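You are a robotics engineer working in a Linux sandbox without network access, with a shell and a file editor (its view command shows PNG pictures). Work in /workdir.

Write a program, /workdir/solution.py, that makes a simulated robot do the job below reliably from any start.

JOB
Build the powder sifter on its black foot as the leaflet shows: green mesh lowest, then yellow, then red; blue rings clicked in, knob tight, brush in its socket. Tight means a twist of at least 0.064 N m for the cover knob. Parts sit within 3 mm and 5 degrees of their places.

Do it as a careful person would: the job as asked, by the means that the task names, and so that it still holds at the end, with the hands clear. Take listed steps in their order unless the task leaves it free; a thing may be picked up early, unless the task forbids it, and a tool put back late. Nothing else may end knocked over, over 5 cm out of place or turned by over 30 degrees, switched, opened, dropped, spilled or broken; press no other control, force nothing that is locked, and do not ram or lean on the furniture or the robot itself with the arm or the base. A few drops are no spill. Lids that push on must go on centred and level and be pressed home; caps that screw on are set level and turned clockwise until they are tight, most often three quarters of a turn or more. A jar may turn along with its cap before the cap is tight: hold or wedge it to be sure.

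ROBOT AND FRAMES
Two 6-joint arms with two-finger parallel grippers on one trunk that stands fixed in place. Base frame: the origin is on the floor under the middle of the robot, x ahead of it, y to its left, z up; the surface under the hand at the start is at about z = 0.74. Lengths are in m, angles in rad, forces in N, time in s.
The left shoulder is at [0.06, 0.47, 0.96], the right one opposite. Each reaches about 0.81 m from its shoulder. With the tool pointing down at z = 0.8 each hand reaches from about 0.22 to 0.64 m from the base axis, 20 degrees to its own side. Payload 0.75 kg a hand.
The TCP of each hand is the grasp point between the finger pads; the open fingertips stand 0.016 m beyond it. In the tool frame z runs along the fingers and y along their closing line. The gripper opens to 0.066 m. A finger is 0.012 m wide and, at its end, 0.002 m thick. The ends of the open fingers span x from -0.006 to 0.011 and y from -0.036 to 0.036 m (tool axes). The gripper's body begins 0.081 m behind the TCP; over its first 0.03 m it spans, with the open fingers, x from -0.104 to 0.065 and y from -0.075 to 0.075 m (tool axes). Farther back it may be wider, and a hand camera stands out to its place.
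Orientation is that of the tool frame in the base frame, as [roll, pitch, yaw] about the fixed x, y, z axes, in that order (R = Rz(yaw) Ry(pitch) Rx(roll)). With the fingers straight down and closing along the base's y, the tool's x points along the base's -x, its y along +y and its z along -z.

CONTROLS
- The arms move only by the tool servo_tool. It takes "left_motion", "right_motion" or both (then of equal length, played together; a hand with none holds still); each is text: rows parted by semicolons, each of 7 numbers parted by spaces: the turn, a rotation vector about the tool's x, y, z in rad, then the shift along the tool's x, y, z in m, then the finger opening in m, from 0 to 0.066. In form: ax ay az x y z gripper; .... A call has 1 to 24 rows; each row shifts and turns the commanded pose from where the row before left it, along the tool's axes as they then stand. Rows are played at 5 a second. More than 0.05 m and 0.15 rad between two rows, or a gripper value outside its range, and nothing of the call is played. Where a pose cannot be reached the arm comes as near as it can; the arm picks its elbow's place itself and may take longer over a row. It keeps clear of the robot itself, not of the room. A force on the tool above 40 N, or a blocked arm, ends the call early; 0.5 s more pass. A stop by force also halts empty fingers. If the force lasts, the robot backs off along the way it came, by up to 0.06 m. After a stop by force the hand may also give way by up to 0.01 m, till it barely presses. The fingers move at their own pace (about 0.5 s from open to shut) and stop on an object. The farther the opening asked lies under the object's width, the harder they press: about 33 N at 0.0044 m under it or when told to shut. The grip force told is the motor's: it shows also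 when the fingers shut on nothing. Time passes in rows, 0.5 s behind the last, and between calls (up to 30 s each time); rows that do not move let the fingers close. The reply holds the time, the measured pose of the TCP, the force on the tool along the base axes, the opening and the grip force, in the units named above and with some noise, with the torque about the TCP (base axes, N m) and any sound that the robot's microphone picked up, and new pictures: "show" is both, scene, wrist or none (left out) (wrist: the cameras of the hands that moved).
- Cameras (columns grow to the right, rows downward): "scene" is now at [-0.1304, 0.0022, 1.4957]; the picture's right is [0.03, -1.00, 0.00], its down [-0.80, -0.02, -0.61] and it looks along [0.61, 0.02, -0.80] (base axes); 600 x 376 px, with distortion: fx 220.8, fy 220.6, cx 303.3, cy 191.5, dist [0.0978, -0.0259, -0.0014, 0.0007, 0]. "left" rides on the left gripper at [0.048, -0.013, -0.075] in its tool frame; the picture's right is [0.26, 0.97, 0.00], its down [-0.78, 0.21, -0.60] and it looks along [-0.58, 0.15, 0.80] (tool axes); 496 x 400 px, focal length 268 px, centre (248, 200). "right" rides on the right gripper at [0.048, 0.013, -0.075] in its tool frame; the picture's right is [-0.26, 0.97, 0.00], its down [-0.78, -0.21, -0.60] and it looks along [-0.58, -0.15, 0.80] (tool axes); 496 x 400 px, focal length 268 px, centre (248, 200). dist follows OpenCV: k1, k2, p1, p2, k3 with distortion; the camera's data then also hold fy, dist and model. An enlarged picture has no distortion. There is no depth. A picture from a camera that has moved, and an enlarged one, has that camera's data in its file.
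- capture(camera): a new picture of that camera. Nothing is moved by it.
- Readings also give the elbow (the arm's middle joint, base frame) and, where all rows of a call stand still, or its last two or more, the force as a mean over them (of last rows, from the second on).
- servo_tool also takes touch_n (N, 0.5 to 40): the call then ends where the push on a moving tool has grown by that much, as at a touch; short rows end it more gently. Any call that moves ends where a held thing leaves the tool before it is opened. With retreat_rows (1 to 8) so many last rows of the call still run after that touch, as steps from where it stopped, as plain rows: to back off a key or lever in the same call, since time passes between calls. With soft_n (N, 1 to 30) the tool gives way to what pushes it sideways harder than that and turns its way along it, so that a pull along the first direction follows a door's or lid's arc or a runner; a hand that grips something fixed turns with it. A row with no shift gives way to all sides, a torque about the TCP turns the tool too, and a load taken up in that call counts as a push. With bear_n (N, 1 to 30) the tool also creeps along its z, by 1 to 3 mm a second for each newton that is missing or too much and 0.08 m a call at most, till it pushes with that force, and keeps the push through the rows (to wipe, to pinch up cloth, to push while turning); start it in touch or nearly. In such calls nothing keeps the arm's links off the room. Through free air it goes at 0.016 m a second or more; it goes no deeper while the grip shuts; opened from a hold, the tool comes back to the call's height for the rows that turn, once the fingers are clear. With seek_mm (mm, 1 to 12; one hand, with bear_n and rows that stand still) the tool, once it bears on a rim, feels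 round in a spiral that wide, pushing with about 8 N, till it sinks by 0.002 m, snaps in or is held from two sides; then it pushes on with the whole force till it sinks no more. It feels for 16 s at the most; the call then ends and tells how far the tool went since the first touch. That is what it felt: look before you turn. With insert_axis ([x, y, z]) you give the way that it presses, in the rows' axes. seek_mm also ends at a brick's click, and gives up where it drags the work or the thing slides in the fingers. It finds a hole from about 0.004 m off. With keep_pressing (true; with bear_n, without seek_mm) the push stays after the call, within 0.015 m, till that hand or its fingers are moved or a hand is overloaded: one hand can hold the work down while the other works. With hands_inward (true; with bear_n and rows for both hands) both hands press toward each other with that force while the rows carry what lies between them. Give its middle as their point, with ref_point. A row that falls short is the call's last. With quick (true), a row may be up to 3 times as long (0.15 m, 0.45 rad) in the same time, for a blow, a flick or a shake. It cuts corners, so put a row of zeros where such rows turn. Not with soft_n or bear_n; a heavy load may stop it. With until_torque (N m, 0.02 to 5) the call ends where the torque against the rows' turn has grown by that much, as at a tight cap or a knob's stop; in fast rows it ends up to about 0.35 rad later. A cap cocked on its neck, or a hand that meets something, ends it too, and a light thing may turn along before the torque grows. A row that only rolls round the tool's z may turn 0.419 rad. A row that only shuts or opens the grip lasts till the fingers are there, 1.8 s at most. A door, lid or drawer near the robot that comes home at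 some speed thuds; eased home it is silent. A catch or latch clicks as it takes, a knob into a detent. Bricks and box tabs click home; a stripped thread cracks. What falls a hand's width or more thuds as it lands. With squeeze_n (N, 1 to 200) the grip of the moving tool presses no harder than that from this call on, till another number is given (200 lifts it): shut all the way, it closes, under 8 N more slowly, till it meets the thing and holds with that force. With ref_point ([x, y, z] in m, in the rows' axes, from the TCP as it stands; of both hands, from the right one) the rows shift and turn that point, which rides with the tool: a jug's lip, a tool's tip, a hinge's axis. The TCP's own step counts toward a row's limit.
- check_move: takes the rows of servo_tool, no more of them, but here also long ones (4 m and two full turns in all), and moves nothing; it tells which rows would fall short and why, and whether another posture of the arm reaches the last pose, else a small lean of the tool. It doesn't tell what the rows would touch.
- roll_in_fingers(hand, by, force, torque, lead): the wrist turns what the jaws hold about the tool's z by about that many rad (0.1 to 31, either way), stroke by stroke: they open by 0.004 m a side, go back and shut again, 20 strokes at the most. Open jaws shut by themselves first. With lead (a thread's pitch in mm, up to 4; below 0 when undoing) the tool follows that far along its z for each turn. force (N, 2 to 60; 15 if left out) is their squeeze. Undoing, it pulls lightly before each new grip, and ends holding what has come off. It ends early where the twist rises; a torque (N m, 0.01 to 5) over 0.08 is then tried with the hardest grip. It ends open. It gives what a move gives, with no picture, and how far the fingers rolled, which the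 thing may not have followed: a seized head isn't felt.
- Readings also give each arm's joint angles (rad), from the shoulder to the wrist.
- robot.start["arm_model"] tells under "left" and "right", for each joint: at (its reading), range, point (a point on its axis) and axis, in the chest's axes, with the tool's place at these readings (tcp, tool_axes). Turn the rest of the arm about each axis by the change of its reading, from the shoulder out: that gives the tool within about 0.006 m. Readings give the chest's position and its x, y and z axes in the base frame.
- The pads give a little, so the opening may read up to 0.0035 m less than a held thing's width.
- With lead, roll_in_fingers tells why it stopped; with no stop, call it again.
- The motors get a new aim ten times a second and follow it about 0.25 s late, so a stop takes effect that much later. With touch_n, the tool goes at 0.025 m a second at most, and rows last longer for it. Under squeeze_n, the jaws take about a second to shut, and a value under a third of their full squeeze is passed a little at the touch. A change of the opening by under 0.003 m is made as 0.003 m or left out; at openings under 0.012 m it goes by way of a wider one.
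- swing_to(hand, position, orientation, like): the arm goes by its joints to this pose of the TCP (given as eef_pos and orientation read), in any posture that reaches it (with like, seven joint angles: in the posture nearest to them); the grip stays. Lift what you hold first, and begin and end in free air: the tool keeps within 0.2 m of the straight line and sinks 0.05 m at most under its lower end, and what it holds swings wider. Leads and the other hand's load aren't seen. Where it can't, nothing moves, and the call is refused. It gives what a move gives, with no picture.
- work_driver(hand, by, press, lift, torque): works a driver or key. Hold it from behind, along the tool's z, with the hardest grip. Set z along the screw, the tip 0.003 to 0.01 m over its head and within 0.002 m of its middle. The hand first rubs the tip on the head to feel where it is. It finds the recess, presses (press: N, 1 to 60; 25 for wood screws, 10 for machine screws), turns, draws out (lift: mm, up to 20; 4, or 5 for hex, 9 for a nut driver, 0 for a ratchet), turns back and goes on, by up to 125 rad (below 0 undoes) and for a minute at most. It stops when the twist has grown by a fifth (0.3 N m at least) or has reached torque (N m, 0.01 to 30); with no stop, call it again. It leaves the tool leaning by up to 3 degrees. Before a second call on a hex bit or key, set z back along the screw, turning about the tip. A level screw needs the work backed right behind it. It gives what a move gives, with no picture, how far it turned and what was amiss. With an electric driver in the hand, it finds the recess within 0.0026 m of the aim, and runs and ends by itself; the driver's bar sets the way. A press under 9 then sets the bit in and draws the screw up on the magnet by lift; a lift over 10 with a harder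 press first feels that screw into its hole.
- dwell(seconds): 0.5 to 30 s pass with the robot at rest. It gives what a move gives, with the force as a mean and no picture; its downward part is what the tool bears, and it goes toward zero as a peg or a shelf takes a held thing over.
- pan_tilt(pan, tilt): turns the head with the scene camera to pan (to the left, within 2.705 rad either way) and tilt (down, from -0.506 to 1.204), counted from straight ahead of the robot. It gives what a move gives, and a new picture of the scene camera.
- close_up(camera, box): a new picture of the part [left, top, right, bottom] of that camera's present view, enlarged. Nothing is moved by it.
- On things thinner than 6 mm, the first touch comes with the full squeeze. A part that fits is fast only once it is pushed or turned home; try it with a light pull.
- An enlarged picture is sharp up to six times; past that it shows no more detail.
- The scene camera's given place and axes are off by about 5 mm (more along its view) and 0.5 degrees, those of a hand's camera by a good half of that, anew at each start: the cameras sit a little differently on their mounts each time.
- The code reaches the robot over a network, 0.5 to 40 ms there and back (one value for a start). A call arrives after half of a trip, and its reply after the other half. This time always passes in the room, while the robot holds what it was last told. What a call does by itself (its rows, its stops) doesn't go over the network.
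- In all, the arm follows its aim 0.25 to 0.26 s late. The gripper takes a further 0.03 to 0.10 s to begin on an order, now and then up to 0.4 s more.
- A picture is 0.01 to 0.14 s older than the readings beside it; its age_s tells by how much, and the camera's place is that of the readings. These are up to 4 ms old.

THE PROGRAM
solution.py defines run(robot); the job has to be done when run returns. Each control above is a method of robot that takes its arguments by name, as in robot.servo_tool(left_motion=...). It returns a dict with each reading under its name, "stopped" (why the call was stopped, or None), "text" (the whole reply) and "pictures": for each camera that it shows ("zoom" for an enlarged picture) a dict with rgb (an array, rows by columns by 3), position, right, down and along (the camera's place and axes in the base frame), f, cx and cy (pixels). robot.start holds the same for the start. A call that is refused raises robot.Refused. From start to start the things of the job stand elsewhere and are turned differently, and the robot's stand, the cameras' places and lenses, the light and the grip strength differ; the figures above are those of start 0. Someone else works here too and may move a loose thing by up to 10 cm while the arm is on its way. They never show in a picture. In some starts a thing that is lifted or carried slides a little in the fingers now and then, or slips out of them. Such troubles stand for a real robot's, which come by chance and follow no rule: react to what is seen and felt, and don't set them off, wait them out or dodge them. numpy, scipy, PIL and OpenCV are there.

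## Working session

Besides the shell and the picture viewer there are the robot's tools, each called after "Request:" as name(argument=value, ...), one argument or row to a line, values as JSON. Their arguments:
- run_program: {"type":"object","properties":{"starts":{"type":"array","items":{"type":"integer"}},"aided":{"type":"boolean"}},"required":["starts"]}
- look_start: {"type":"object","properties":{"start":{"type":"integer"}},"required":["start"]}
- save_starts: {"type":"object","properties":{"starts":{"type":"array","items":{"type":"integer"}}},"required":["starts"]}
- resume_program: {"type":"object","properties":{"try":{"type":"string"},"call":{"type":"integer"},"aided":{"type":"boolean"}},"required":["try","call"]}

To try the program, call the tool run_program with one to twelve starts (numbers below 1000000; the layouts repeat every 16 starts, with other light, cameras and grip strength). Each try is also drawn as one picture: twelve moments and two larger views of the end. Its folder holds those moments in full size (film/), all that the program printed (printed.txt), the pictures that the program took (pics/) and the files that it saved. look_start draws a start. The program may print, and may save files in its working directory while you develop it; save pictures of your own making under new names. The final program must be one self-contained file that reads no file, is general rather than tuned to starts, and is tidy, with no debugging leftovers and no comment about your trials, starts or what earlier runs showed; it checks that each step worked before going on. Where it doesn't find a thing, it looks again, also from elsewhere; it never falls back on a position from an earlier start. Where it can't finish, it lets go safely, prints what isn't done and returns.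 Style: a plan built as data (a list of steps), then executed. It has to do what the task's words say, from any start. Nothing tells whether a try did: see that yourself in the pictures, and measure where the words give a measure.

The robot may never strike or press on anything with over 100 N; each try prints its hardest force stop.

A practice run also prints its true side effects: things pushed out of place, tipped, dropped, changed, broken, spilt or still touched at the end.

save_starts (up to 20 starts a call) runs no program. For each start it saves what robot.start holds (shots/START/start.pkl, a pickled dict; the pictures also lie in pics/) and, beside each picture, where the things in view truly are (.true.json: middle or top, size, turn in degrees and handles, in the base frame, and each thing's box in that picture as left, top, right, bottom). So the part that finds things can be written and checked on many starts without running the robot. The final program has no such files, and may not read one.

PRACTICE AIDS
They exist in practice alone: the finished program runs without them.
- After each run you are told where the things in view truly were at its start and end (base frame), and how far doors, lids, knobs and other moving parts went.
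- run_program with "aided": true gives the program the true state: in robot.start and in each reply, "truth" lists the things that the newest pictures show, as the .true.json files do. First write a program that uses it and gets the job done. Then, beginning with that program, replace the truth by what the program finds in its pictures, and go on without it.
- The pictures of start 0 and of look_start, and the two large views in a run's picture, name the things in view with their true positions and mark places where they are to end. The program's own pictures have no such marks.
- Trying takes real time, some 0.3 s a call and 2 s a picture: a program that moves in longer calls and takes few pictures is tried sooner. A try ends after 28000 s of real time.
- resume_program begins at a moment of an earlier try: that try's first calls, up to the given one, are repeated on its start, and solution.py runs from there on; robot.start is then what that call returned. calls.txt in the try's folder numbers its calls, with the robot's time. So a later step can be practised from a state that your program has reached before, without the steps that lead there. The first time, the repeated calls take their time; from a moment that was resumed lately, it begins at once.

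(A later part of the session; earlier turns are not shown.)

```bash
cd /workdir/dev; cat src/d_arm.py
```

```text
# -------------------------------------------------------------------- arms

class Kinematics:
    """An arm with a waist, a shoulder, an elbow and a wrist of three crossing axes."""
    FLANGE = np.array([[0.0, 0, 1], [0, 1, 0], [-1, 0, 0]])

    def __init__(self, model, chest):
        at, points = np.array(model['at']), np.array(model['point']) + chest
        self.shoulder, elbow, wrist = points[[1, 3, 5]]
        self.upper, self.fore = norm(elbow - self.shoulder), norm(wrist - elbow)
        self.tool = norm(np.array(model['tcp']) + chest - wrist)
        self.sense = np.sign(model['axis'][0][2])
        forward = heading(self.sense * at[0])
        self.crank = np.arctan2((elbow - self.shoulder) @ forward, (elbow - self.shoulder)[2]) - at[1]
        self.limits = np.delete(np.array(model['range']), 2, axis=0)

    def forward(self, q):
        waist = about(2, self.sense * q[0])
        fore = waist @ about(1, q[1] + q[2] - np.pi / 2)
        R = fore @ about(0, self.sense * q[3]) @ about(1, q[4]) @ about(0, self.sense * q[5]) @ self.FLANGE
        elbow = self.shoulder + self.upper * (waist @ about(1, q[1] + self.crank))[:, 2]
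        return Pose(elbow + self.fore * fore[:, 0] + self.tool * R[:, 2], R)

    def stretch(self, pose):
        """How much farther the wrist could be from the shoulder."""
        return self.upper + self.fore - norm(pose.p - self.tool * pose.axis - self.shoulder)

    def joints(self, pose, near=None):
        """Joint angles for the pose, with the forearm rolled least or most like near; None if there are none."""
        line = pose.p - self.tool * pose.axis - self.shoulder
        length = norm(line)
        if not 0.1 < length < self.upper + self.fore:
            return None
        drop = np.arctan2(norm(line[:2]), line[2])
        upper = drop - np.arccos((self.upper ** 2 + length ** 2 - self.fore ** 2) / (2 * self.upper * length))
        fore = drop + np.arccos((self.fore ** 2 + length ** 2 - self.upper ** 2) / (2 * self.fore * length))
        m = (about(2, azimuth_of(line)) @ about(1, fore - np.pi / 2)).T @ pose.R @ self.FLANGE.T
        roll, pitch, spin = np.arctan2(m[1, 0], -m[2, 0]), np.arccos(np.clip(m[0, 0], -1, 1)), np.arctan2(m[0, 1], m[0, 2])
        if abs(wrap(roll - (0 if near is None else self.sense * near[3]))) > np.pi / 2:
            roll, pitch, spin = wrap(roll + np.pi), -pitch, wrap(spin + np.pi)
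        q = np.array([self.sense * azimuth_of(line), upper - self.crank, fore - upper + self.crank,
                      self.sense * roll, pitch, self.sense * spin])
        return q if np.all((q > self.limits[:, 0] + 0.03) & (q < self.limits[:, 1] - 0.03)) else None


class Arm:
    """One arm.  It keeps track of its aim, the commanded pose, which the soft joints trail."""
    SLACK = np.array([0.014, 0.045, 0.03, 0.03, 0.03, 0.03])   # joint travel that outruns friction and play
    FRICTION = np.array([0.005, 0.028, 0.018, 0.01, 0.01, 0.01])  # travel of the aim before a joint turns back
    STIFFNESS = np.array([100, 400, 330, 30, 55, 30])           # N m for each rad that a joint trails

    def __init__(self, rig, side):
        self.rig, self.side = rig, side
        self.model = Kinematics(rig.reading['arm_model'][side], np.array(rig.reading['chest position']))
        self.aim = None
        self.opening = WIDE
        self.backwards = np.array([1, -1, -1, 1, 1, 1])     # how the joints turn against a descent
        self.mount = self.pose.inverse() * View(rig.reading['pictures'][side]).pose     # of its camera

    def read(self, name):
        return np.array(self.rig.reading['%s_%s' % (self.side, name)])

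    @property
    def pose(self):
        return Pose(self.read('eef_pos'), Rotation.from_euler('xyz', self.read('orientation')).as_matrix())

    @property
    def joints(self):
        return np.delete(self.read('joint angles'), 2)

    @property
    def width(self):
        return float(self.read('width'))

    def solve(self, pose):
        """Joint angles for the pose in the arm's present posture."""
        q = self.model.joints(pose, self.joints)
        if q is None:
            raise Setback('the %s arm does not reach' % self.side)
        return q

    def against_sag(self, pose):
        """The aim at which the arm comes to rest at about this pose."""
        q = self.model.joints(pose)
        if q is None:
            raise Setback('out of reach')
        return self.model.forward(q - self.sag(q))

    def sag(self, q):
        upper, fore = np.sin(q[1] + self.model.crank), np.sin(q[1] + q[2])
        pose = self.model.forward(q)
        tool = pose.axis @ heading(self.model.sense * q[0])
        return np.array([0, 0.0075 * upper + 0.005 * fore + 0.002 * tool, 0.012 * fore + 0.004 * tool, 0, 0.008 * tool, 0])

    def swing(self, aim, near=None):
        """Goes by the joints to the aim, through free air."""
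        q = self.model.joints(aim, near)
        if q is None:
            raise Setback('out of reach')
        stopped = self.rig.call('swing_to', hand=self.side, position=aim.p.tolist(),
                                orientation=Rotation.from_matrix(aim.R).as_euler('xyz').tolist(),
                                like=np.insert(q, 2, 0).tolist())
        self.aim = self.pose if stopped else aim
        record_arm(self, 'swing')  #DBG
        if stopped:
            raise Setback('the %s arm was stopped on its way' % self.side)

    def rows(self, aims, opening=None):
        """The rows that take the aim through these aims."""
        self.opening = self.opening if opening is None else opening
        steps = [start.inverse() * end for start, end in zip([self.aim] + aims, aims)]
        self.aim = aims[-1]
        return '; '.join(' '.join('%.6f' % v for v in (*rotvec(step.R), *step.p, self.opening)) for step in steps)

    def follow(self, aims, opening=None, **options):
        """Plays one row for each aim; tells whether it ended early."""
        return any(self.rig.move({self: aims[first:first + 24]}, opening, **options) for first in range(0, len(aims), 24))

    def pressing(self, aim, force):
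        """The aim at which fingertips that just touch at the given one press straight down with the force."""
        q = self.solve(aim)
        levers = np.array([self.model.forward(q + 1e-4 * e).out(TIP)[2] - aim.out(TIP)[2] for e in np.eye(6)]) / 1e-4
        return self.model.forward(q - force * levers / self.STIFFNESS)

    def line(self, start, end, step=0.04):
        count = max(norm(end.p - start.p) / step, norm(rotvec(start.R.T @ end.R)) / 0.13, 1)
        return [start.towards(end, share) for share in np.linspace(0, 1, int(np.ceil(count - 1e-6)) + 1)[1:]]

    def glide(self, *aims, step=0.04, opening=None, **options):
        """Goes in straight lines through the aims."""
        path = []
        for start, end in zip((self.aim,) + aims, aims):
            path += self.line(start, end, step)
        if self.follow(path, opening, **options):
            raise Setback('the %s arm was stopped on its way' % self.side)

    def come_down_to(self, aim, up=UP, opening=None):
        """Ends at the aim with every joint having last turned as it does in a descent.

        Friction and play then always lie on the same side, so that small changes of the aim
        are followed exactly, and so is a further descent.
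        """
        now, q = self.solve(self.aim), self.solve(aim)
        rise = self.solve(aim.shifted(0.01 * up)) - q
        self.backwards = np.where(abs(rise) > 0.001, np.sign(rise), self.backwards)
        back = q + self.backwards * self.SLACK
        back[1] = q[1] - self.SLACK[1]
        while (self.model.forward(back).p - aim.p) @ up < 0.02 and back[1] > q[1] - 0.12:
            back[1] -= 0.005
        lifted = self.model.forward(np.where(np.arange(6) == 1, max(back[1], now[1] - 0.03), now))
        high = self.model.forward(back)
        path = self.line(self.aim, lifted, 0.03) + self.line(lifted, high, 0.02) + [high]
        path += [self.model.forward(back + share * (q - back)) for share in (0.14, 0.32, 0.48, 0.61, 0.72, 0.81, 0.88, 0.94, 0.98, 1)]
        if self.follow(path, opening):
            raise Setback('the %s arm was stopped on its way' % self.side)

    def rise(self, by):
        """Goes straight up after a descent: the aim first takes up the friction of each joint."""
        q = self.solve(self.aim)
        taut = self.model.forward(q + np.clip((self.solve(self.aim.shifted(0.01 * unit(by))) - q) / 0.002, -1, 1) * self.FRICTION)
        self.glide(taut, taut.shifted(by), step=0.012)

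    def grip(self, opening, rows=3, **options):
        return self.follow([self.aim] * rows, opening, **options)


class Rig:
    """The robot: its newest readings, its arms and its cameras."""

    def __init__(self, robot):
        self.robot = robot
        self.reading = dict(robot.start)
        self.arms = {side: Arm(self, side) for side in OTHER}
        self.cameras = dict(robot.start['pictures'])

    def call(self, control, **arguments):
        """Uses a control and returns why it was stopped, if it was."""
        try:
            reply = getattr(self.robot, control)(**arguments)
        except self.robot.Refused as refusal:
            raise Refusal('%s was refused: %s' % (control, refusal))
        self.reading.update(reply)
        self.cameras.update(reply['pictures'])
        return reply['stopped']

    def move(self, paths, opening=None, **options):
        """Plays the aims of one or both arms together; returns why that ended early, if it did."""
        before = {arm: (arm.aim, arm.opening) for arm in paths}
        try:
            stopped = self.call('servo_tool', **options,
                                **{arm.side + '_motion': arm.rows(aims, opening) for arm, aims in paths.items()})
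        except Setback:
            for arm in paths:
                arm.aim, arm.opening = before[arm]
            raise
        for arm in paths:
            record_arm(arm, 'servo')  #DBG
            if stopped:
                arm.aim = arm.pose
        return stopped

    def placed(self, camera, view, anchor):
        """Gives a hand camera's view its measured mount, the anchor's correction and the fingers as blinds."""
        arm = self.arms.get(camera)
        if arm:
            tool = anchor * arm.pose
            view.pose = tool * arm.mount
            view.blinds = [(NOTHING.in_fingers(HERE, arm.width), tool)]
        return view

    def look(self, camera, points=None, anchor=HERE):
        """A new picture, enlarged to just hold the points if there are any."""
        whole = self.placed(camera, View(self.cameras[camera]), anchor)
        zoom = 1.0
        if points is not None:
            pixels = np.clip(whole.project(np.asarray(points)), 0, whole.size)
            zoom = min(1 / max((np.ptp(pixels, axis=0) / whole.size).max(), 1e-3), 6.0)
        if zoom < 1.15:
            self.call('capture', camera=camera)
        else:
            half = whole.size / zoom / 2
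            middle = np.clip((pixels.min(0) + pixels.max(0)) / 2, half, whole.size - half)
            self.call('close_up', camera=camera, box=np.concatenate([middle - half, middle + half]).round(1).tolist())
        view = self.placed(camera, View(self.cameras[camera if zoom < 1.15 else 'zoom']), anchor)
        record_view(self, camera, view)  #DBG
        return view

    def panorama(self):
        """The whole work area, put together from enlarged pictures of the scene camera."""
        self.call('pan_tilt', pan=0.0, tilt=0.9)
        picture = dict(self.cameras['scene'], rgb=np.zeros((720, 2200, 3), np.uint8), f=1150, fy=1150, cx=1100, cy=330,
                       dist=np.zeros(5))
        whole = View(picture)
        for left in range(0, 2200, 550):
            for top in (0, 360):
                tile = self.look('scene', [whole.on_level((left + u, top + v), TABLE) for u in (-6, 556) for v in (-6, 366)])
                scale = whole.f / tile.f
                warp = np.column_stack([np.diag(scale), whole.centre - scale * tile.centre - (left, top)])
                whole.rgb[top:top + 360, left:left + 550] = cv2.warpAffine(
                    tile.rgb, warp, (550, 360), flags=cv2.INTER_CUBIC, borderMode=cv2.BORDER_REPLICATE)
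        record_view(self, 'scene', whole)  #DBG
        return whole

    def measure_mount(self, arm):
        """Corrects the place of a hand's camera by where it sees its own fingertips."""
        view = self.look(arm.side, around(arm.pose, 0.045, -0.012, 0.022))
        view.blinds = []
        found = fit(fingertips(arm.width), arm.pose, [view], 2.5 * MM, 0.2 * DEG)
        log('mount', arm.side, arm.pose.into(found.pose.p) * 1e3, found.score)  #DBG
        if found.score > 0.45:
            arm.mount = found.pose.inverse() * view.pose


def around(pose, radius, low=0.0, high=0.0):
    """Points that enclose a cylinder about the pose's axis."""
    return pose.out([radius * heading(a) + z * UP for a in np.arange(12) * np.pi / 6 for z in (low, high)])
```

```bash
cd /workdir/dev; cat src/e_room.py src/f_survey.py
```

```text
# -------------------------------------------------------------------- room

class Thing:
    """A part in the room."""

    def __init__(self, shape, pose, colour=None):
        self.shape, self.pose, self.kind = shape, pose, (shape, colour)

    @property
    def middle(self):
        return self.pose.raised(self.shape.middle).p

    def cylinders(self):
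        """Upright cylinders (x, y, radius, top) that hold it."""
        radius, top = self.shape.bulk.T
        ends = self.pose.out(top[:, None] * UP)
        rows = np.column_stack([ends[:, :2], radius, ends[:, 2] + radius * np.sin(self.pose.tilt)])
        if self.pose.tilt > 30 * DEG:
            rows = np.vstack([rows, [*self.pose.p[:2], radius.max(), self.pose.p[2] + radius.max()]])
        return rows


class Space:
    """The free space over the board between some things, with the leaflet behind."""

    def __init__(self, things, feet):
        self.cylinders = np.vstack([[0, 0, 0, 0]] + [thing.cylinders() for thing in things])
        self.back = min([foot.pose.p[0] + LEAFLET for foot in feet], default=np.inf)

    def gaps(self, points):
        """How far each point is from the nearest thing."""
        x, y, radius, top = self.cylinders.T
        beside = np.hypot(points[:, :1] - x, points[:, 1:2] - y) - radius
        above = points[:, 2:] - top
        gaps = np.where((beside > 0) & (above > 0), np.hypot(beside, above), np.maximum(beside, above))
        return np.minimum(gaps.min(1), self.back - points[:, 0])

    def clearance(self, pose, body, resting=None):
        """The least room left round a hand's body, allowing for errors that grow with the way from its tip.

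        The fingers may come as low as they need next to a resting part that they are to take.
        """
        points = pose.out(body)
        heights = points[:, 2] - BOARD
        if resting is not None:
            local = resting.into(points)
            near = np.hypot(local[:, 0], local[:, 1]) < 0.07
            heights = np.where(near, np.minimum(local[:, 2], points[:, 2] - TABLE) + 0.012, heights)
        return float((np.minimum(self.gaps(points), heights) - 0.05 * np.linalg.norm(body - TIP, axis=1)).min())


def distance_between(first, second):
    return float(cdist(first, second).min())


def strain(arm, pose, near=None):
    """How ill the pose suits the arm's joints: 0 if well, endless if not at all."""
    q = arm.model.joints(pose, near)
    if q is None:
        return np.inf
    margins = np.array([(arm.model.stretch(pose) - 0.012) / 0.025, (abs(q[4]) - 0.17) / 0.3,
                        (2.8 - abs(q[5])) / 0.4, (2.85 - q[2]) / 0.3])
    return np.inf if margins.min() < 0 else float(3 * (np.maximum(1 - margins, 0) ** 2).sum())


def crowding(clearance, least=0.002, ample=0.02):
    return np.inf if clearance < least else 4 * max((ample - clearance) / (ample - least), 0) ** 2


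def viewing_pose(arm, target, azimuth, lean, distance):
    """The tool's pose that shows the target at that distance, midway in front of the fingertips."""
    R = tool_axes(azimuth, lean)
    sight = unit([-np.tan(OFF_AXIS), -arm.mount.p[1] / 0.1, 1])
    return Pose(target - R @ (arm.mount.p + distance * sight), R)


def parking_pose(arm):
    """Where a hand is out of the way of the other, and of the scene camera."""
    return Pose([0.36, arm.model.shoulder[1], 1.12], tool_axes(0, 30 * DEG))


def lookouts(arm, foot):
    """Poses from which a hand's camera sees its half of the board, from several sides."""
    side = np.sign(arm.model.shoulder[1])
    for x, y, swerve in ((0.03, 0.38, 0), (-0.1, 0.33, -40), (0.03, 0.12, 0), (-0.12, 0.08, 0), (-0.05, 0.52, 0)):
        target = foot + (x, side * y, 0)
        pose = viewing_pose(arm, target, azimuth_of(target - arm.model.shoulder) + side * swerve * DEG, 22 * DEG, 0.36)
        if strain(arm, pose) < np.inf:
            yield pose


def waiting_pose(hover):
    """Where a hand waits with its part, beside the stack and out of the other's sight line."""
    pose = hover.shifted(-0.12 * unit(hover.R[:, 2] * [1, 1, 0] + hover.R[:, 0] * [-0.3, -0.3, 0]))
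    return pose.shifted(UP * max(0.01, 0.87 - pose.p[2]))


# ---------------------------------------------------------------- planning

AZIMUTHS = np.arange(-100, 101, 10) * DEG       # of the tool's lean, from the line out of the shoulder
LEANS = np.array([0, 12, 22, 30, 36, 41, 46]) * DEG
OFF_AXIS = 18 * DEG                             # of a hand camera's sight line, from the tool's axis
HOVER = 0.035                                   # over first touch, till the part has been seen there


def headings(arm, point):
    return azimuth_of(point - arm.model.shoulder) + AZIMUTHS


def poses_along(arm, stops):
    """The tool's poses as the arm swings through the stops (pose, joint angles near those wanted)."""
    joints = [arm.joints] + [arm.model.joints(*stop) for stop in stops]
    return [arm.model.forward(q) for a, b in zip(joints, joints[1:])
            for q in np.linspace(a, b, int(abs(b - a).max() / 0.08) + 3)]


def route(arm, aim, body, space):
    """The stops of the lowest way to the aim that keeps the hand's body clear."""
    def over(pose, q, height):
        inward = unit((arm.model.shoulder - pose.p) * [1, 1, 0])
        highs = [pose.shifted(UP * (height - pose.p[2]) + pull * inward) for pull in np.arange(0, 0.12, 0.02)]
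        return [(high, q) for high in highs if pose.p[2] < height - 0.02 and arm.model.joints(high, q) is not None][:1]

    end = arm.model.joints(aim)
    if end is None:
        raise Setback('out of reach')
    detours = [[]]
    for height in (0.88, 0.94, 1.0, 1.07):
        first, last = over(arm.pose, arm.joints, height), over(aim, end, height)
        detours += [first, last, first + last]
    wanted = min([0.025] + [space.clearance(pose, body) - 0.004 for pose in (arm.pose, aim)])
    options = []
    for detour in sorted(detours, key=len):
        stops = detour + [(aim, end)]
        options.append((min(space.clearance(pose, body) for pose in poses_along(arm, stops)), stops))
        if options[-1][0] >= wanted:
            break
    if max(o[0] for o in options) < wanted: log('   TIGHT route', arm.side, 'clear %.0f wanted %.0f' % (max(o[0] for o in options) * 1e3, wanted * 1e3))  #DBG
    return max(options, key=lambda option: option[0])[1]


def best_pick(arm, thing, lean, side, space):
    """The cost and the grasp of the best way to take the thing."""
    body = hand_points(thing.shape.opening)
    options = [(np.inf, None)]
    for azimuth in headings(arm, thing.middle):
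        grasp = Grasp(thing.shape, azimuth, lean, side)
        tool = thing.pose * grasp.tool
        cost = strain(arm, tool)
        if cost < np.inf:
            cost = max(cost, strain(arm, tool.shifted(0.045 * UP), arm.model.joints(tool)))
        if cost < np.inf:
            options.append((cost + crowding(space.clearance(tool, body, thing.pose)), grasp))
    return min(options, key=lambda option: option[0])


def best_put(arm, shape, seat, rise, lean, side, space):
    """The cost and the grasp, turned about the part's axis, of the best way to lower it by rise on its seat."""
    body = hand_points(shape.opening)
    options = [(np.inf, None)]
    for azimuth, swerve in zip(headings(arm, seat.p), AZIMUTHS):
        grasp = Grasp(shape, azimuth, lean, side)
        tool = seat * grasp.tool
        cost = max(strain(arm, tool), strain(arm, tool.shifted(rise * UP)))
        if cost < np.inf:
            options.append((cost + 0.5 * abs(swerve) + crowding(space.clearance(tool, body, seat), 0.006), grasp))
    return min(options, key=lambda option: option[0])


def best_view(arm, thing, tool, space):
    """The pose from which a hand looks at a thing before it takes it with the tool at that pose."""
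    body = hand_points(WIDE)
    distance = 0.15 + thing.shape.radius + thing.shape.height / 3
    options = []
    for azimuth in headings(arm, thing.middle):
        for lean in np.arange(0, 55, 8) * DEG:
            pose = viewing_pose(arm, thing.middle, azimuth, lean, distance)
            cost = strain(arm, pose)
            if cost < np.inf:
                cost += 3 * norm(rotvec(tool.R.T @ pose.R)) + 4 * max(lean - 25 * DEG, 0)
                options.append((cost + crowding(space.clearance(pose, body), 0.01, 0.03), pose))
    cost, pose = min(options, key=lambda option: option[0], default=(np.inf, None))
    if cost == np.inf:
        raise Setback('there is no place to look at the %s from' % thing.shape.name)
    return pose


def best_post(eye, target, space, others):
    """The best pose from which a hand can watch the target, given the points that the other hand will take up."""
    body = hand_points(WIDE)
    options = []
    for azimuth, swerve in zip(headings(eye, target), AZIMUTHS):
        for lean, distance in ((37 * DEG, 0.25), (37 * DEG, 0.29), (27 * DEG, 0.27)):
            post = viewing_pose(eye, target, azimuth, lean, distance)
            if eye.model.joints(post) is None or eye.model.stretch(post) < 0.01:
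                continue
            line = np.linspace(post.out(eye.mount.p), target, 12)[:8]
            cost = (crowding(space.clearance(post, body), 0.015, 0.04) + crowding(space.gaps(line).min(), 0.0, 0.03)
                    + crowding(distance_between(post.out(body), others), 0.06, 0.1)
                    + crowding(distance_between(line, others), 0.02, 0.06))
            options.append((cost + 0.7 * abs(swerve) + 20 * distance - 3 * lean, post))
    cost, post = min(options, key=lambda option: option[0], default=(np.inf, None))
    if cost == np.inf:
        raise Setback('there is no place to watch from')
    return post


def best_press(arm, point, inward, space, others):
    """The best pose in which shut fingertips press on a point of a rim, heading about inward."""
    body = hand_points(0.0)
    options = []
    for swerve in np.arange(-50, 51, 10) * DEG:
        for lean in np.arange(30, 61, 6) * DEG:
            R = tool_axes(inward + swerve, lean)
            pose = Pose(point - R @ HEEL, R)
            cost = max(strain(arm, pose), strain(arm, pose.shifted(0.03 * UP)))
            if cost < np.inf:
                cost += crowding(space.clearance(pose, body), 0.005) + 1.5 * abs(swerve) + lean
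                options.append((cost + crowding(distance_between(pose.out(body), others), 0.025, 0.08), pose))
    cost, pose = min(options, key=lambda option: option[0], default=(np.inf, None))
    if cost == np.inf:
        raise Setback('there is no way to press with both hands')
    return pose


# ------------------------------------------------------------------ survey

class Chart:
    """A view laid out on a level plane, without the leaflet and what the known things, the foot first, cover."""
    CORNER, CELL, CELLS = np.array([0.14, -0.72]), 1.5 * MM, (460, 920)
    CHANNELS = {'red': ([0], [1, 2]), 'green': ([1], [0, 2]), 'blue': ([2], [0, 1]), 'yellow': ([0, 1], [2])}

    def __init__(self, view, level, known):
        self.places = np.dstack([np.moveaxis(np.indices(self.CELLS), 0, -1) * self.CELL + self.CORNER,
                                 np.full(self.CELLS, level)])
        pixels = view.project(self.places)
        self.rgb = sample(cv2.GaussianBlur(view.rgb.astype(np.float32), (0, 0), 0.8), pixels)
        shown = np.ones(view.rgb.shape[:2], np.float32)
        for thing in known:
            corners = view.project(around(thing.pose, 1.04 * thing.shape.radius + 2 * MM, 0, thing.shape.height))
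            cv2.fillConvexPoly(shown, cv2.convexHull(np.clip(corners, -9999, 9999).astype(np.int32)), 0)
        self.free = sample(shown, pixels) * view.holds(pixels)
        if known:
            offsets = self.places - known[0].pose.p
            self.free[(offsets[..., 0] > LEAFLET) & (abs(offsets[..., 1]) < 0.25)] = 0

    def mean(self, values, inner, outer, wave=np.ones_like):
        """The mean over an annulus about each cell, weighted by a function of the angle."""
        half = int(outer / self.CELL)
        x, y = (np.indices((2 * half + 1,) * 2) - half) * self.CELL
        ring = (np.hypot(x, y) >= inner) & (np.hypot(x, y) <= outer)
        kernel = ring * wave(np.arctan2(y, x)) / ring.sum()
        return cv2.filter2D(np.float32(values * self.free), -1, np.float32(kernel), borderType=cv2.BORDER_CONSTANT)

    def tinted(self, colour, inner, outer):
        strong, weak = self.CHANNELS[colour]
        tint = (self.rgb[..., strong].min(-1) - self.rgb[..., weak].max(-1)) / (self.rgb.sum(-1) + 25)
        usual = max(np.percentile(tint[self.free > 0], 88), 0)
        return self.mean(np.clip((tint - usual - 0.05) / 0.08, 0, 1), inner, outer)

    def standing_out(self, tones, sign, inner, outer):
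        """How much lighter, or with a negative sign darker, a patch is than what lies round it."""
        usual = cv2.medianBlur(np.uint8(tones), int((3 * outer + 0.03) / self.CELL) | 1)
        contrast = np.clip(3 * (sign * np.log((tones + 10) / (usual + 10.0)) - 0.15), 0, 1)
        return self.mean(contrast, inner, outer) - self.mean(contrast, 1.5 * outer, 1.5 * outer + 0.016)

    def roundness(self, inner, outer):
        across, along = (cv2.Sobel(np.sqrt(self.rgb), cv2.CV_32F, *order) for order in ((0, 1), (1, 0)))
        power = (across ** 2 + along ** 2).sum(-1)
        power += 12 * np.median(power[self.free > 0]) + 1e-6
        return (self.mean((across ** 2 - along ** 2).sum(-1) / power, inner, outer, lambda a: np.cos(2 * a))
                + self.mean(2 * (across * along).sum(-1) / power, inner, outer, lambda a: np.sin(2 * a)))

    def evidence(self, shape, colour):
        """How much each cell looks like the middle of such a part."""
        if shape is MESH:
            return self.tinted(colour, 0.036, 0.05)
        if shape is RING:
            return self.tinted('blue', 0.04, 0.056)
        if shape is BRUSH:
            return self.tinted('red', 0, 0.018)
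        if shape is SWEEPER:
            return self.standing_out(self.rgb.min(-1), 1, 0.006, 0.012) * np.maximum(self.roundness(0.004, 0.015), 0)
        if shape in (FOOT, KNOB):
            return (self.standing_out(self.rgb.max(-1), -1, 0, shape.radius)
                    * np.maximum(self.roundness(0.8 * shape.radius, shape.radius + 0.008), 0))
        return self.roundness(0.04, 0.06)

    def peaks(self, shape, colour, count):
        """The most evident places of such a part, each with its evidence."""
        if self.free.mean() < 0.01:
            return []
        evidence, places = self.evidence(shape, colour), []
        while len(places) < count and evidence.max() > 0.02:
            top = np.unravel_index(evidence.argmax(), evidence.shape)
            places.append((evidence[top], self.places[top]))
            cv2.circle(evidence, (int(top[1]), int(top[0])), int((shape.radius + 0.02) / self.CELL), 0, -1)
        return places


def search(view, kinds, known):
    """Finds in the view what it can of the listed kinds (shape, colour), which may look alike."""
    kinds, options, things = list(kinds), [], []
    hiders = [(thing.shape, thing.pose) for thing in known]
    for shape, colour in dict.fromkeys(kinds):
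        height = {BRUSH: 0.048, MESH: 0.004, COVER: 0.01}.get(shape, min(0.7 * shape.height, 0.018))
        chart = Chart(view, BOARD + height, known)
        spread = np.array([1, 1, 0.5]) * np.clip(0.25 * shape.height + 0.08 * shape.radius, 0.004, 0.01)
        tilt = (0.5 if shape in (FOOT, BRUSH) else 9) * DEG
        count = kinds.count((shape, colour)) if colour else len(kinds) + (2 if shape.radius > 0.03 else 5)
        for weight, place in chart.peaks(shape, colour, count):
            guesses = [Pose(place - height * UP)]
            if shape in (FRAME, PAN):
                guesses += likely_places(shape, guesses[0], view, 0.025, 1)
            for found in fits_from(guesses, shape, view, spread, tilt, hiders):
                log('   option', shape.name, '%.2f' % weight, place[:2], found.pose.p, '%.0f deg %.2f n %d' % (found.pose.tilt / DEG, found.score, found.count))  #DBG
                options.append((weight * (found.score - 0.33) * found.count, Thing(shape, found.pose, colour)))
    for merit, thing in sorted(options, key=lambda option: -option[0]):
        alone = all(norm(thing.middle[:2] - other.middle[:2]) > 0.8 * (thing.shape.radius + other.shape.radius)
                    for other in things)
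        if merit > 0 and alone and thing.kind in kinds:
            kinds.remove(thing.kind)
            things.append(thing)
    return things


def survey(view, kinds, known):
    """As search, for any kinds; the plainest are found first and then no longer mislead."""
    things = []
    for alike in ([MESH], [RING], [BRUSH], [FRAME, PAN, COVER], [KNOB], [SWEEPER]):
        things += search(view, [kind for kind in kinds if kind[0] in alike], known + things)
    return things
```

```bash
cd /workdir/dev; sed -n 1,260p src/g_work.py
```

```text
# ----------------------------------------------------------------- placing

class Hold:
    """A thing in a hand."""

    def __init__(self, arm, thing, grasp):
        self.arm, self.thing = arm, thing
        self.shape = thing.shape.in_fingers(grasp.tool, max(arm.width, thing.shape.thickness - MM))
        self.lean, self.side = grasp.lean, grasp.side
        self.offset = grasp.tool.inverse()      # the part in the tool's frame

    @property
    def pose(self):
        return self.arm.pose * self.offset

    @property
    def firm(self):
        return self.arm.width > 0.5 * MM

    def check(self):
        if not self.firm:
            raise Setback('the %s has slipped out' % self.shape.name)

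    def body(self):
        rings = [around(self.offset, radius, top, top) for radius, top in self.shape.bulk]
        return np.vstack([hand_points(self.arm.width), around(self.offset, self.shape.radius), *rings])


class Eye:
    """A hand's camera, whose pictures an anchor ties to a part of the stack that they show."""

    def __init__(self, rig, side):
        self.rig, self.side = rig, side
        self.anchor = HERE                      # from that hand's readings to the room

    def look(self, margin, *things):
        points = [around(thing.pose, thing.shape.radius + margin, -margin, thing.shape.height + margin) for thing in things]
        return self.rig.look(self.side, np.vstack(points), self.anchor)

    def tie(self, view, thing, found):
        """Moves the anchor, and the view with it, so that the thing is where it was found."""
        if found.score < 0.28:
            raise Setback('the %s is not seen in its place' % thing.shape.name)
        change = thing.pose * Pose.standing(found.pose.p, found.pose.axis).inverse()
        self.anchor, view.pose = change * self.anchor, change * view.pose
        view.blinds = [(shape, change * pose) for shape, pose in view.blinds]

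    def settle_on(self, landmark, base, hiders, reach=0.035):
        """Ties the anchor to a large part, and then to the middle of the base."""
        for reach, tilt in ((reach, 4 * DEG), (0.006, 1 * DEG)):
            view = self.look(reach, landmark)
            self.tie(view, landmark, find(landmark.shape, landmark.pose, view, reach, tilt, apart(hiders, landmark)))
        if base is not landmark:
            view = self.look(0.012, base)
            found = fit(base.shape, base.pose, [view], np.array([3, 3, 0.1]) * MM, 0.05 * DEG, apart(hiders, base))
            self.tie(view, base, found)


def as_hiders(things):
    return [(thing.shape, thing.pose) for thing in things]


def apart(hiders, thing):
    return [(shape, pose) for shape, pose in hiders if pose is not thing.pose]


class Placing:
    """A held part on its way to its seat, seen by the other hand's camera and, if small, by its own too."""

    def __init__(self, step, base, hold, watcher, own, hiders):
        self.step, self.base, self.hold, self.arm = step, base, hold, hold.arm
        self.watcher, self.own, self.hiders = watcher, own, hiders
        self.seat = base.pose.raised(step.seat)
        self.seen = None

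    @property
    def height(self):
        return self.seen.p[2] - self.seat.p[2]

    def see(self):
        """Finds the held part anew; returns the way from it to its seat."""
        hold = self.hold
        hold.check()
        for reach, tilt in ((0.006, 2 * DEG), (0.03, 6 * DEG))[self.seen is None:]:
            found = hold.shape.radius < 0.03 and self.see_twofold(reach, tilt) or self.see_from_aside(reach, tilt)
            if found.score > 0.33:
                break
        if found.score < 0.25:
            raise Setback('the %s is not seen in the fingers' % hold.shape.name)
        hold.offset = (self.own.anchor * self.arm.pose).inverse() * found.pose
        self.seen = found.pose
        log('   gap', (self.seat.p - self.seen.p) * 1e3, 'tilt', self.seen.axis[:2] / DEG, self.arm.read('wrist_force'), 'w %.1f' % (self.arm.width * 1e3))  #DBG
        return self.seat.p - self.seen.p

    def see_from_aside(self, reach, tilt):
        """Finds the part with the watching camera alone, and corrects the holding hand's place by it."""
        held = Thing(self.hold.shape, self.own.anchor * self.hold.pose)
        found = find(held.shape, held.pose, self.watcher.look(reach + 2 * MM, held), reach, tilt, self.hiders)
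        if found.score > 0.33:
            tool = found.pose * self.hold.offset.inverse()
            self.own.anchor = self.own.anchor.shifted(tool.p - (self.own.anchor * self.arm.pose).p)
        return found

    def see_twofold(self, reach, tilt):
        """Finds the part with both cameras, if the holding hand's sees the base."""
        held = Thing(self.hold.shape, self.own.anchor * self.hold.pose)
        view = self.own.look(reach, self.base, held)
        view.blinds.append((self.hold.thing.shape, held.pose))
        try:
            self.own.tie(view, self.base, find(self.base.shape, self.base.pose, view, reach, tilt, apart(self.hiders, self.base)))
        except Setback:
            return None
        view.blinds.pop()
        held.pose = self.own.anchor * self.hold.pose
        views = [self.watcher.look(0.007 + reach / 2, held), view]
        return fit(held.shape, held.pose, views, 2 * MM + reach / 12, 2 * DEG + tilt / 2, self.hiders)

    def shift(self, by):
        """The aim shifted by a vector of the room."""
        return self.arm.aim.shifted(by @ self.own.anchor.R)

    def line_up(self):
        """Brings the part level and true just over its first touch."""
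        step = self.step
        for attempt in range(10):
            miss = self.see() + UP * (step.depth + (4 if attempt else 10) * MM)
            true = norm(miss[:2]) < step.play * (1 + 0.1 * attempt) and self.seen.tilt < step.slant * (1 + 0.05 * attempt)
            if attempt and true and self.height > step.depth:
                return
            aim = self.shift(miss + UP * step.shape.radius * max(np.sin(self.seen.tilt) - 0.1, 0))
            level = swing_between(self.seen.axis, UP) @ self.own.anchor.R
            self.arm.come_down_to(aim.turned(level, (aim * self.hold.offset).p))
        raise Setback('the %s would not line up' % step.name)

    def sink(self, height):
        """Lowers the part to about that height over its seat; tells whether it went there, and stayed level."""
        for _ in range(3):
            before = self.height
            self.arm.glide(self.shift((self.seat.p - self.seen.p) * [0.5, 0.5, 1] + UP * height), step=0.003)
            self.see()
            if self.height < height + 1.2 * MM or self.height > before - 0.5 * MM or self.seen.tilt > 2.5 * self.step.slant:
                break
        return self.height < height + 2 * MM and self.seen.tilt < 2.5 * self.step.slant

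    def lower(self):
        """Lowers the part till little is left of its way, and begins anew if it catches at its first touch."""
        step = self.step
        for _ in range(4):
            self.line_up()
            if self.sink(step.depth - 4 * MM):
                if self.height > step.left + 1.5 * MM:
                    self.sink(step.left)
                return
            self.arm.rise(UP * (step.depth + 0.012 - self.height))
        raise Setback('the %s catches on the %s' % (step.name, self.base.shape.name))


# -------------------------------------------------------------------- work

class Builder:
    """Carries out the steps, and knows what lies about and what has been built."""

    def __init__(self, robot, plan):
        self.rig = Rig(robot)
        self.arms = self.rig.arms
        self.left_to_do = list(plan)
        self.loose, self.built = [], []
        self.hold = None
        self.scene_error = np.zeros(3)                                  # of the scene camera's given place
        self.watchers = {side: Eye(self.rig, side) for side in OTHER}   # of a hand that stands back from the stack
        self.carriers = {side: Eye(self.rig, side) for side in OTHER}   # of a hand that is over it

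    def other(self, arm):
        return self.arms[OTHER[arm.side]]

    def topmost(self, shape):
        return [thing for thing in self.built if thing.shape is shape][-1]

    def seat(self, step):
        return self.topmost(step.base).pose.raised(step.seat)

    # ------------------------------------------------------------ getting about

    def space(self, without=()):
        return Space([thing for thing in self.built + self.loose if thing not in without], self.built[:1])

    def body(self, arm):
        return self.hold.body() if self.hold and self.hold.arm is arm else hand_points(arm.width)

    def park(self, arm):
        if norm(arm.pose.p - parking_pose(arm).p) > 0.04:
            self.swing(arm, parking_pose(arm))

    def swing(self, arm, goal):
        for stop in route(arm, arm.against_sag(goal), self.body(arm), self.space()):
            arm.swing(*stop)

    def travel(self, arm, goal, make_room=True):
        """Swings to the goal, after parking the other arm if it is in the way."""
        other, body = self.other(arm), self.body(arm)
        way = poses_along(arm, route(arm, arm.against_sag(goal), body, self.space()))
        if make_room and min(distance_between(pose.out(body), other.pose.out(self.body(other))) for pose in way) < 0.06:
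            self.park(other)
        try:
            self.swing(arm, goal)
        except Refusal:
            self.park(other)
            self.park(arm)
            self.swing(arm, goal)

    def post(self, arm, target, others):
        """Brings a hand to where it watches the target, clear of those points."""
        self.travel(arm, best_post(arm, target, self.space(), others), make_room=False)
        if arm.opening != WIDE:
            arm.grip(WIDE, 2)
        return self.watchers[arm.side]

    # ------------------------------------------------------------------ finding

    def missing(self):
        kinds = [step.kind for step in self.left_to_do]
        for thing in self.loose + ([self.hold.thing] if self.hold else []):
            kinds.remove(thing.kind)
        return kinds

    def overview(self):
        for arm in self.arms.values():
            self.park(arm)
        view = self.rig.panorama()
        view.pose = view.pose.shifted(-self.scene_error)
        return view

    def get_bearings(self):
        """Finds the foot and the parts with the scene camera, and ties their places to what the hands see."""
        view = self.overview()
        for arm in self.arms.values():
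            self.rig.measure_mount(arm)
        self.built = search(view, [(FOOT, None)], [])
        if not self.built:
            raise Setback('the foot is not to be seen')
        foot = self.built[0]
        sight = foot.pose.p - view.pose.p
        nearer = sight * (BOARD - foot.pose.p[2]) / sight[2]
        foot.pose, view.pose = Pose(foot.pose.p + nearer), view.pose.shifted(nearer)
        self.loose = survey(view, self.missing(), self.built)
        errors, sockets = [], []
        for arm in self.arms.values():
            eye = self.post(arm, foot.middle, self.other(arm).pose.out(hand_points(WIDE)))
            eye.anchor = HERE
            eye.settle_on(foot, foot, [], 0.05)
            errors.append((foot.pose.p - eye.anchor.into(foot.pose.p)) * [1, 1, 0])
            socket = Thing(SOCKET, foot.pose.shifted(SOCKET_ON_FOOT))
            sockets.append(find(SOCKET, socket.pose, eye.look(0.02, socket), 0.02, 0.1 * DEG, as_hiders([foot])))
            self.park(arm)
        way = max(sockets, key=lambda found: found.score).pose.p - foot.pose.p
        log('socket', [(s.pose.p - foot.pose.p) * 1e3 for s in sockets], 'errors', errors)  #DBG
        self.built.append(Thing(SOCKET, foot.pose.shifted(about(2, azimuth_of(-way)) @ SOCKET_ON_FOOT)))
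        error = np.mean(errors, axis=0)
```

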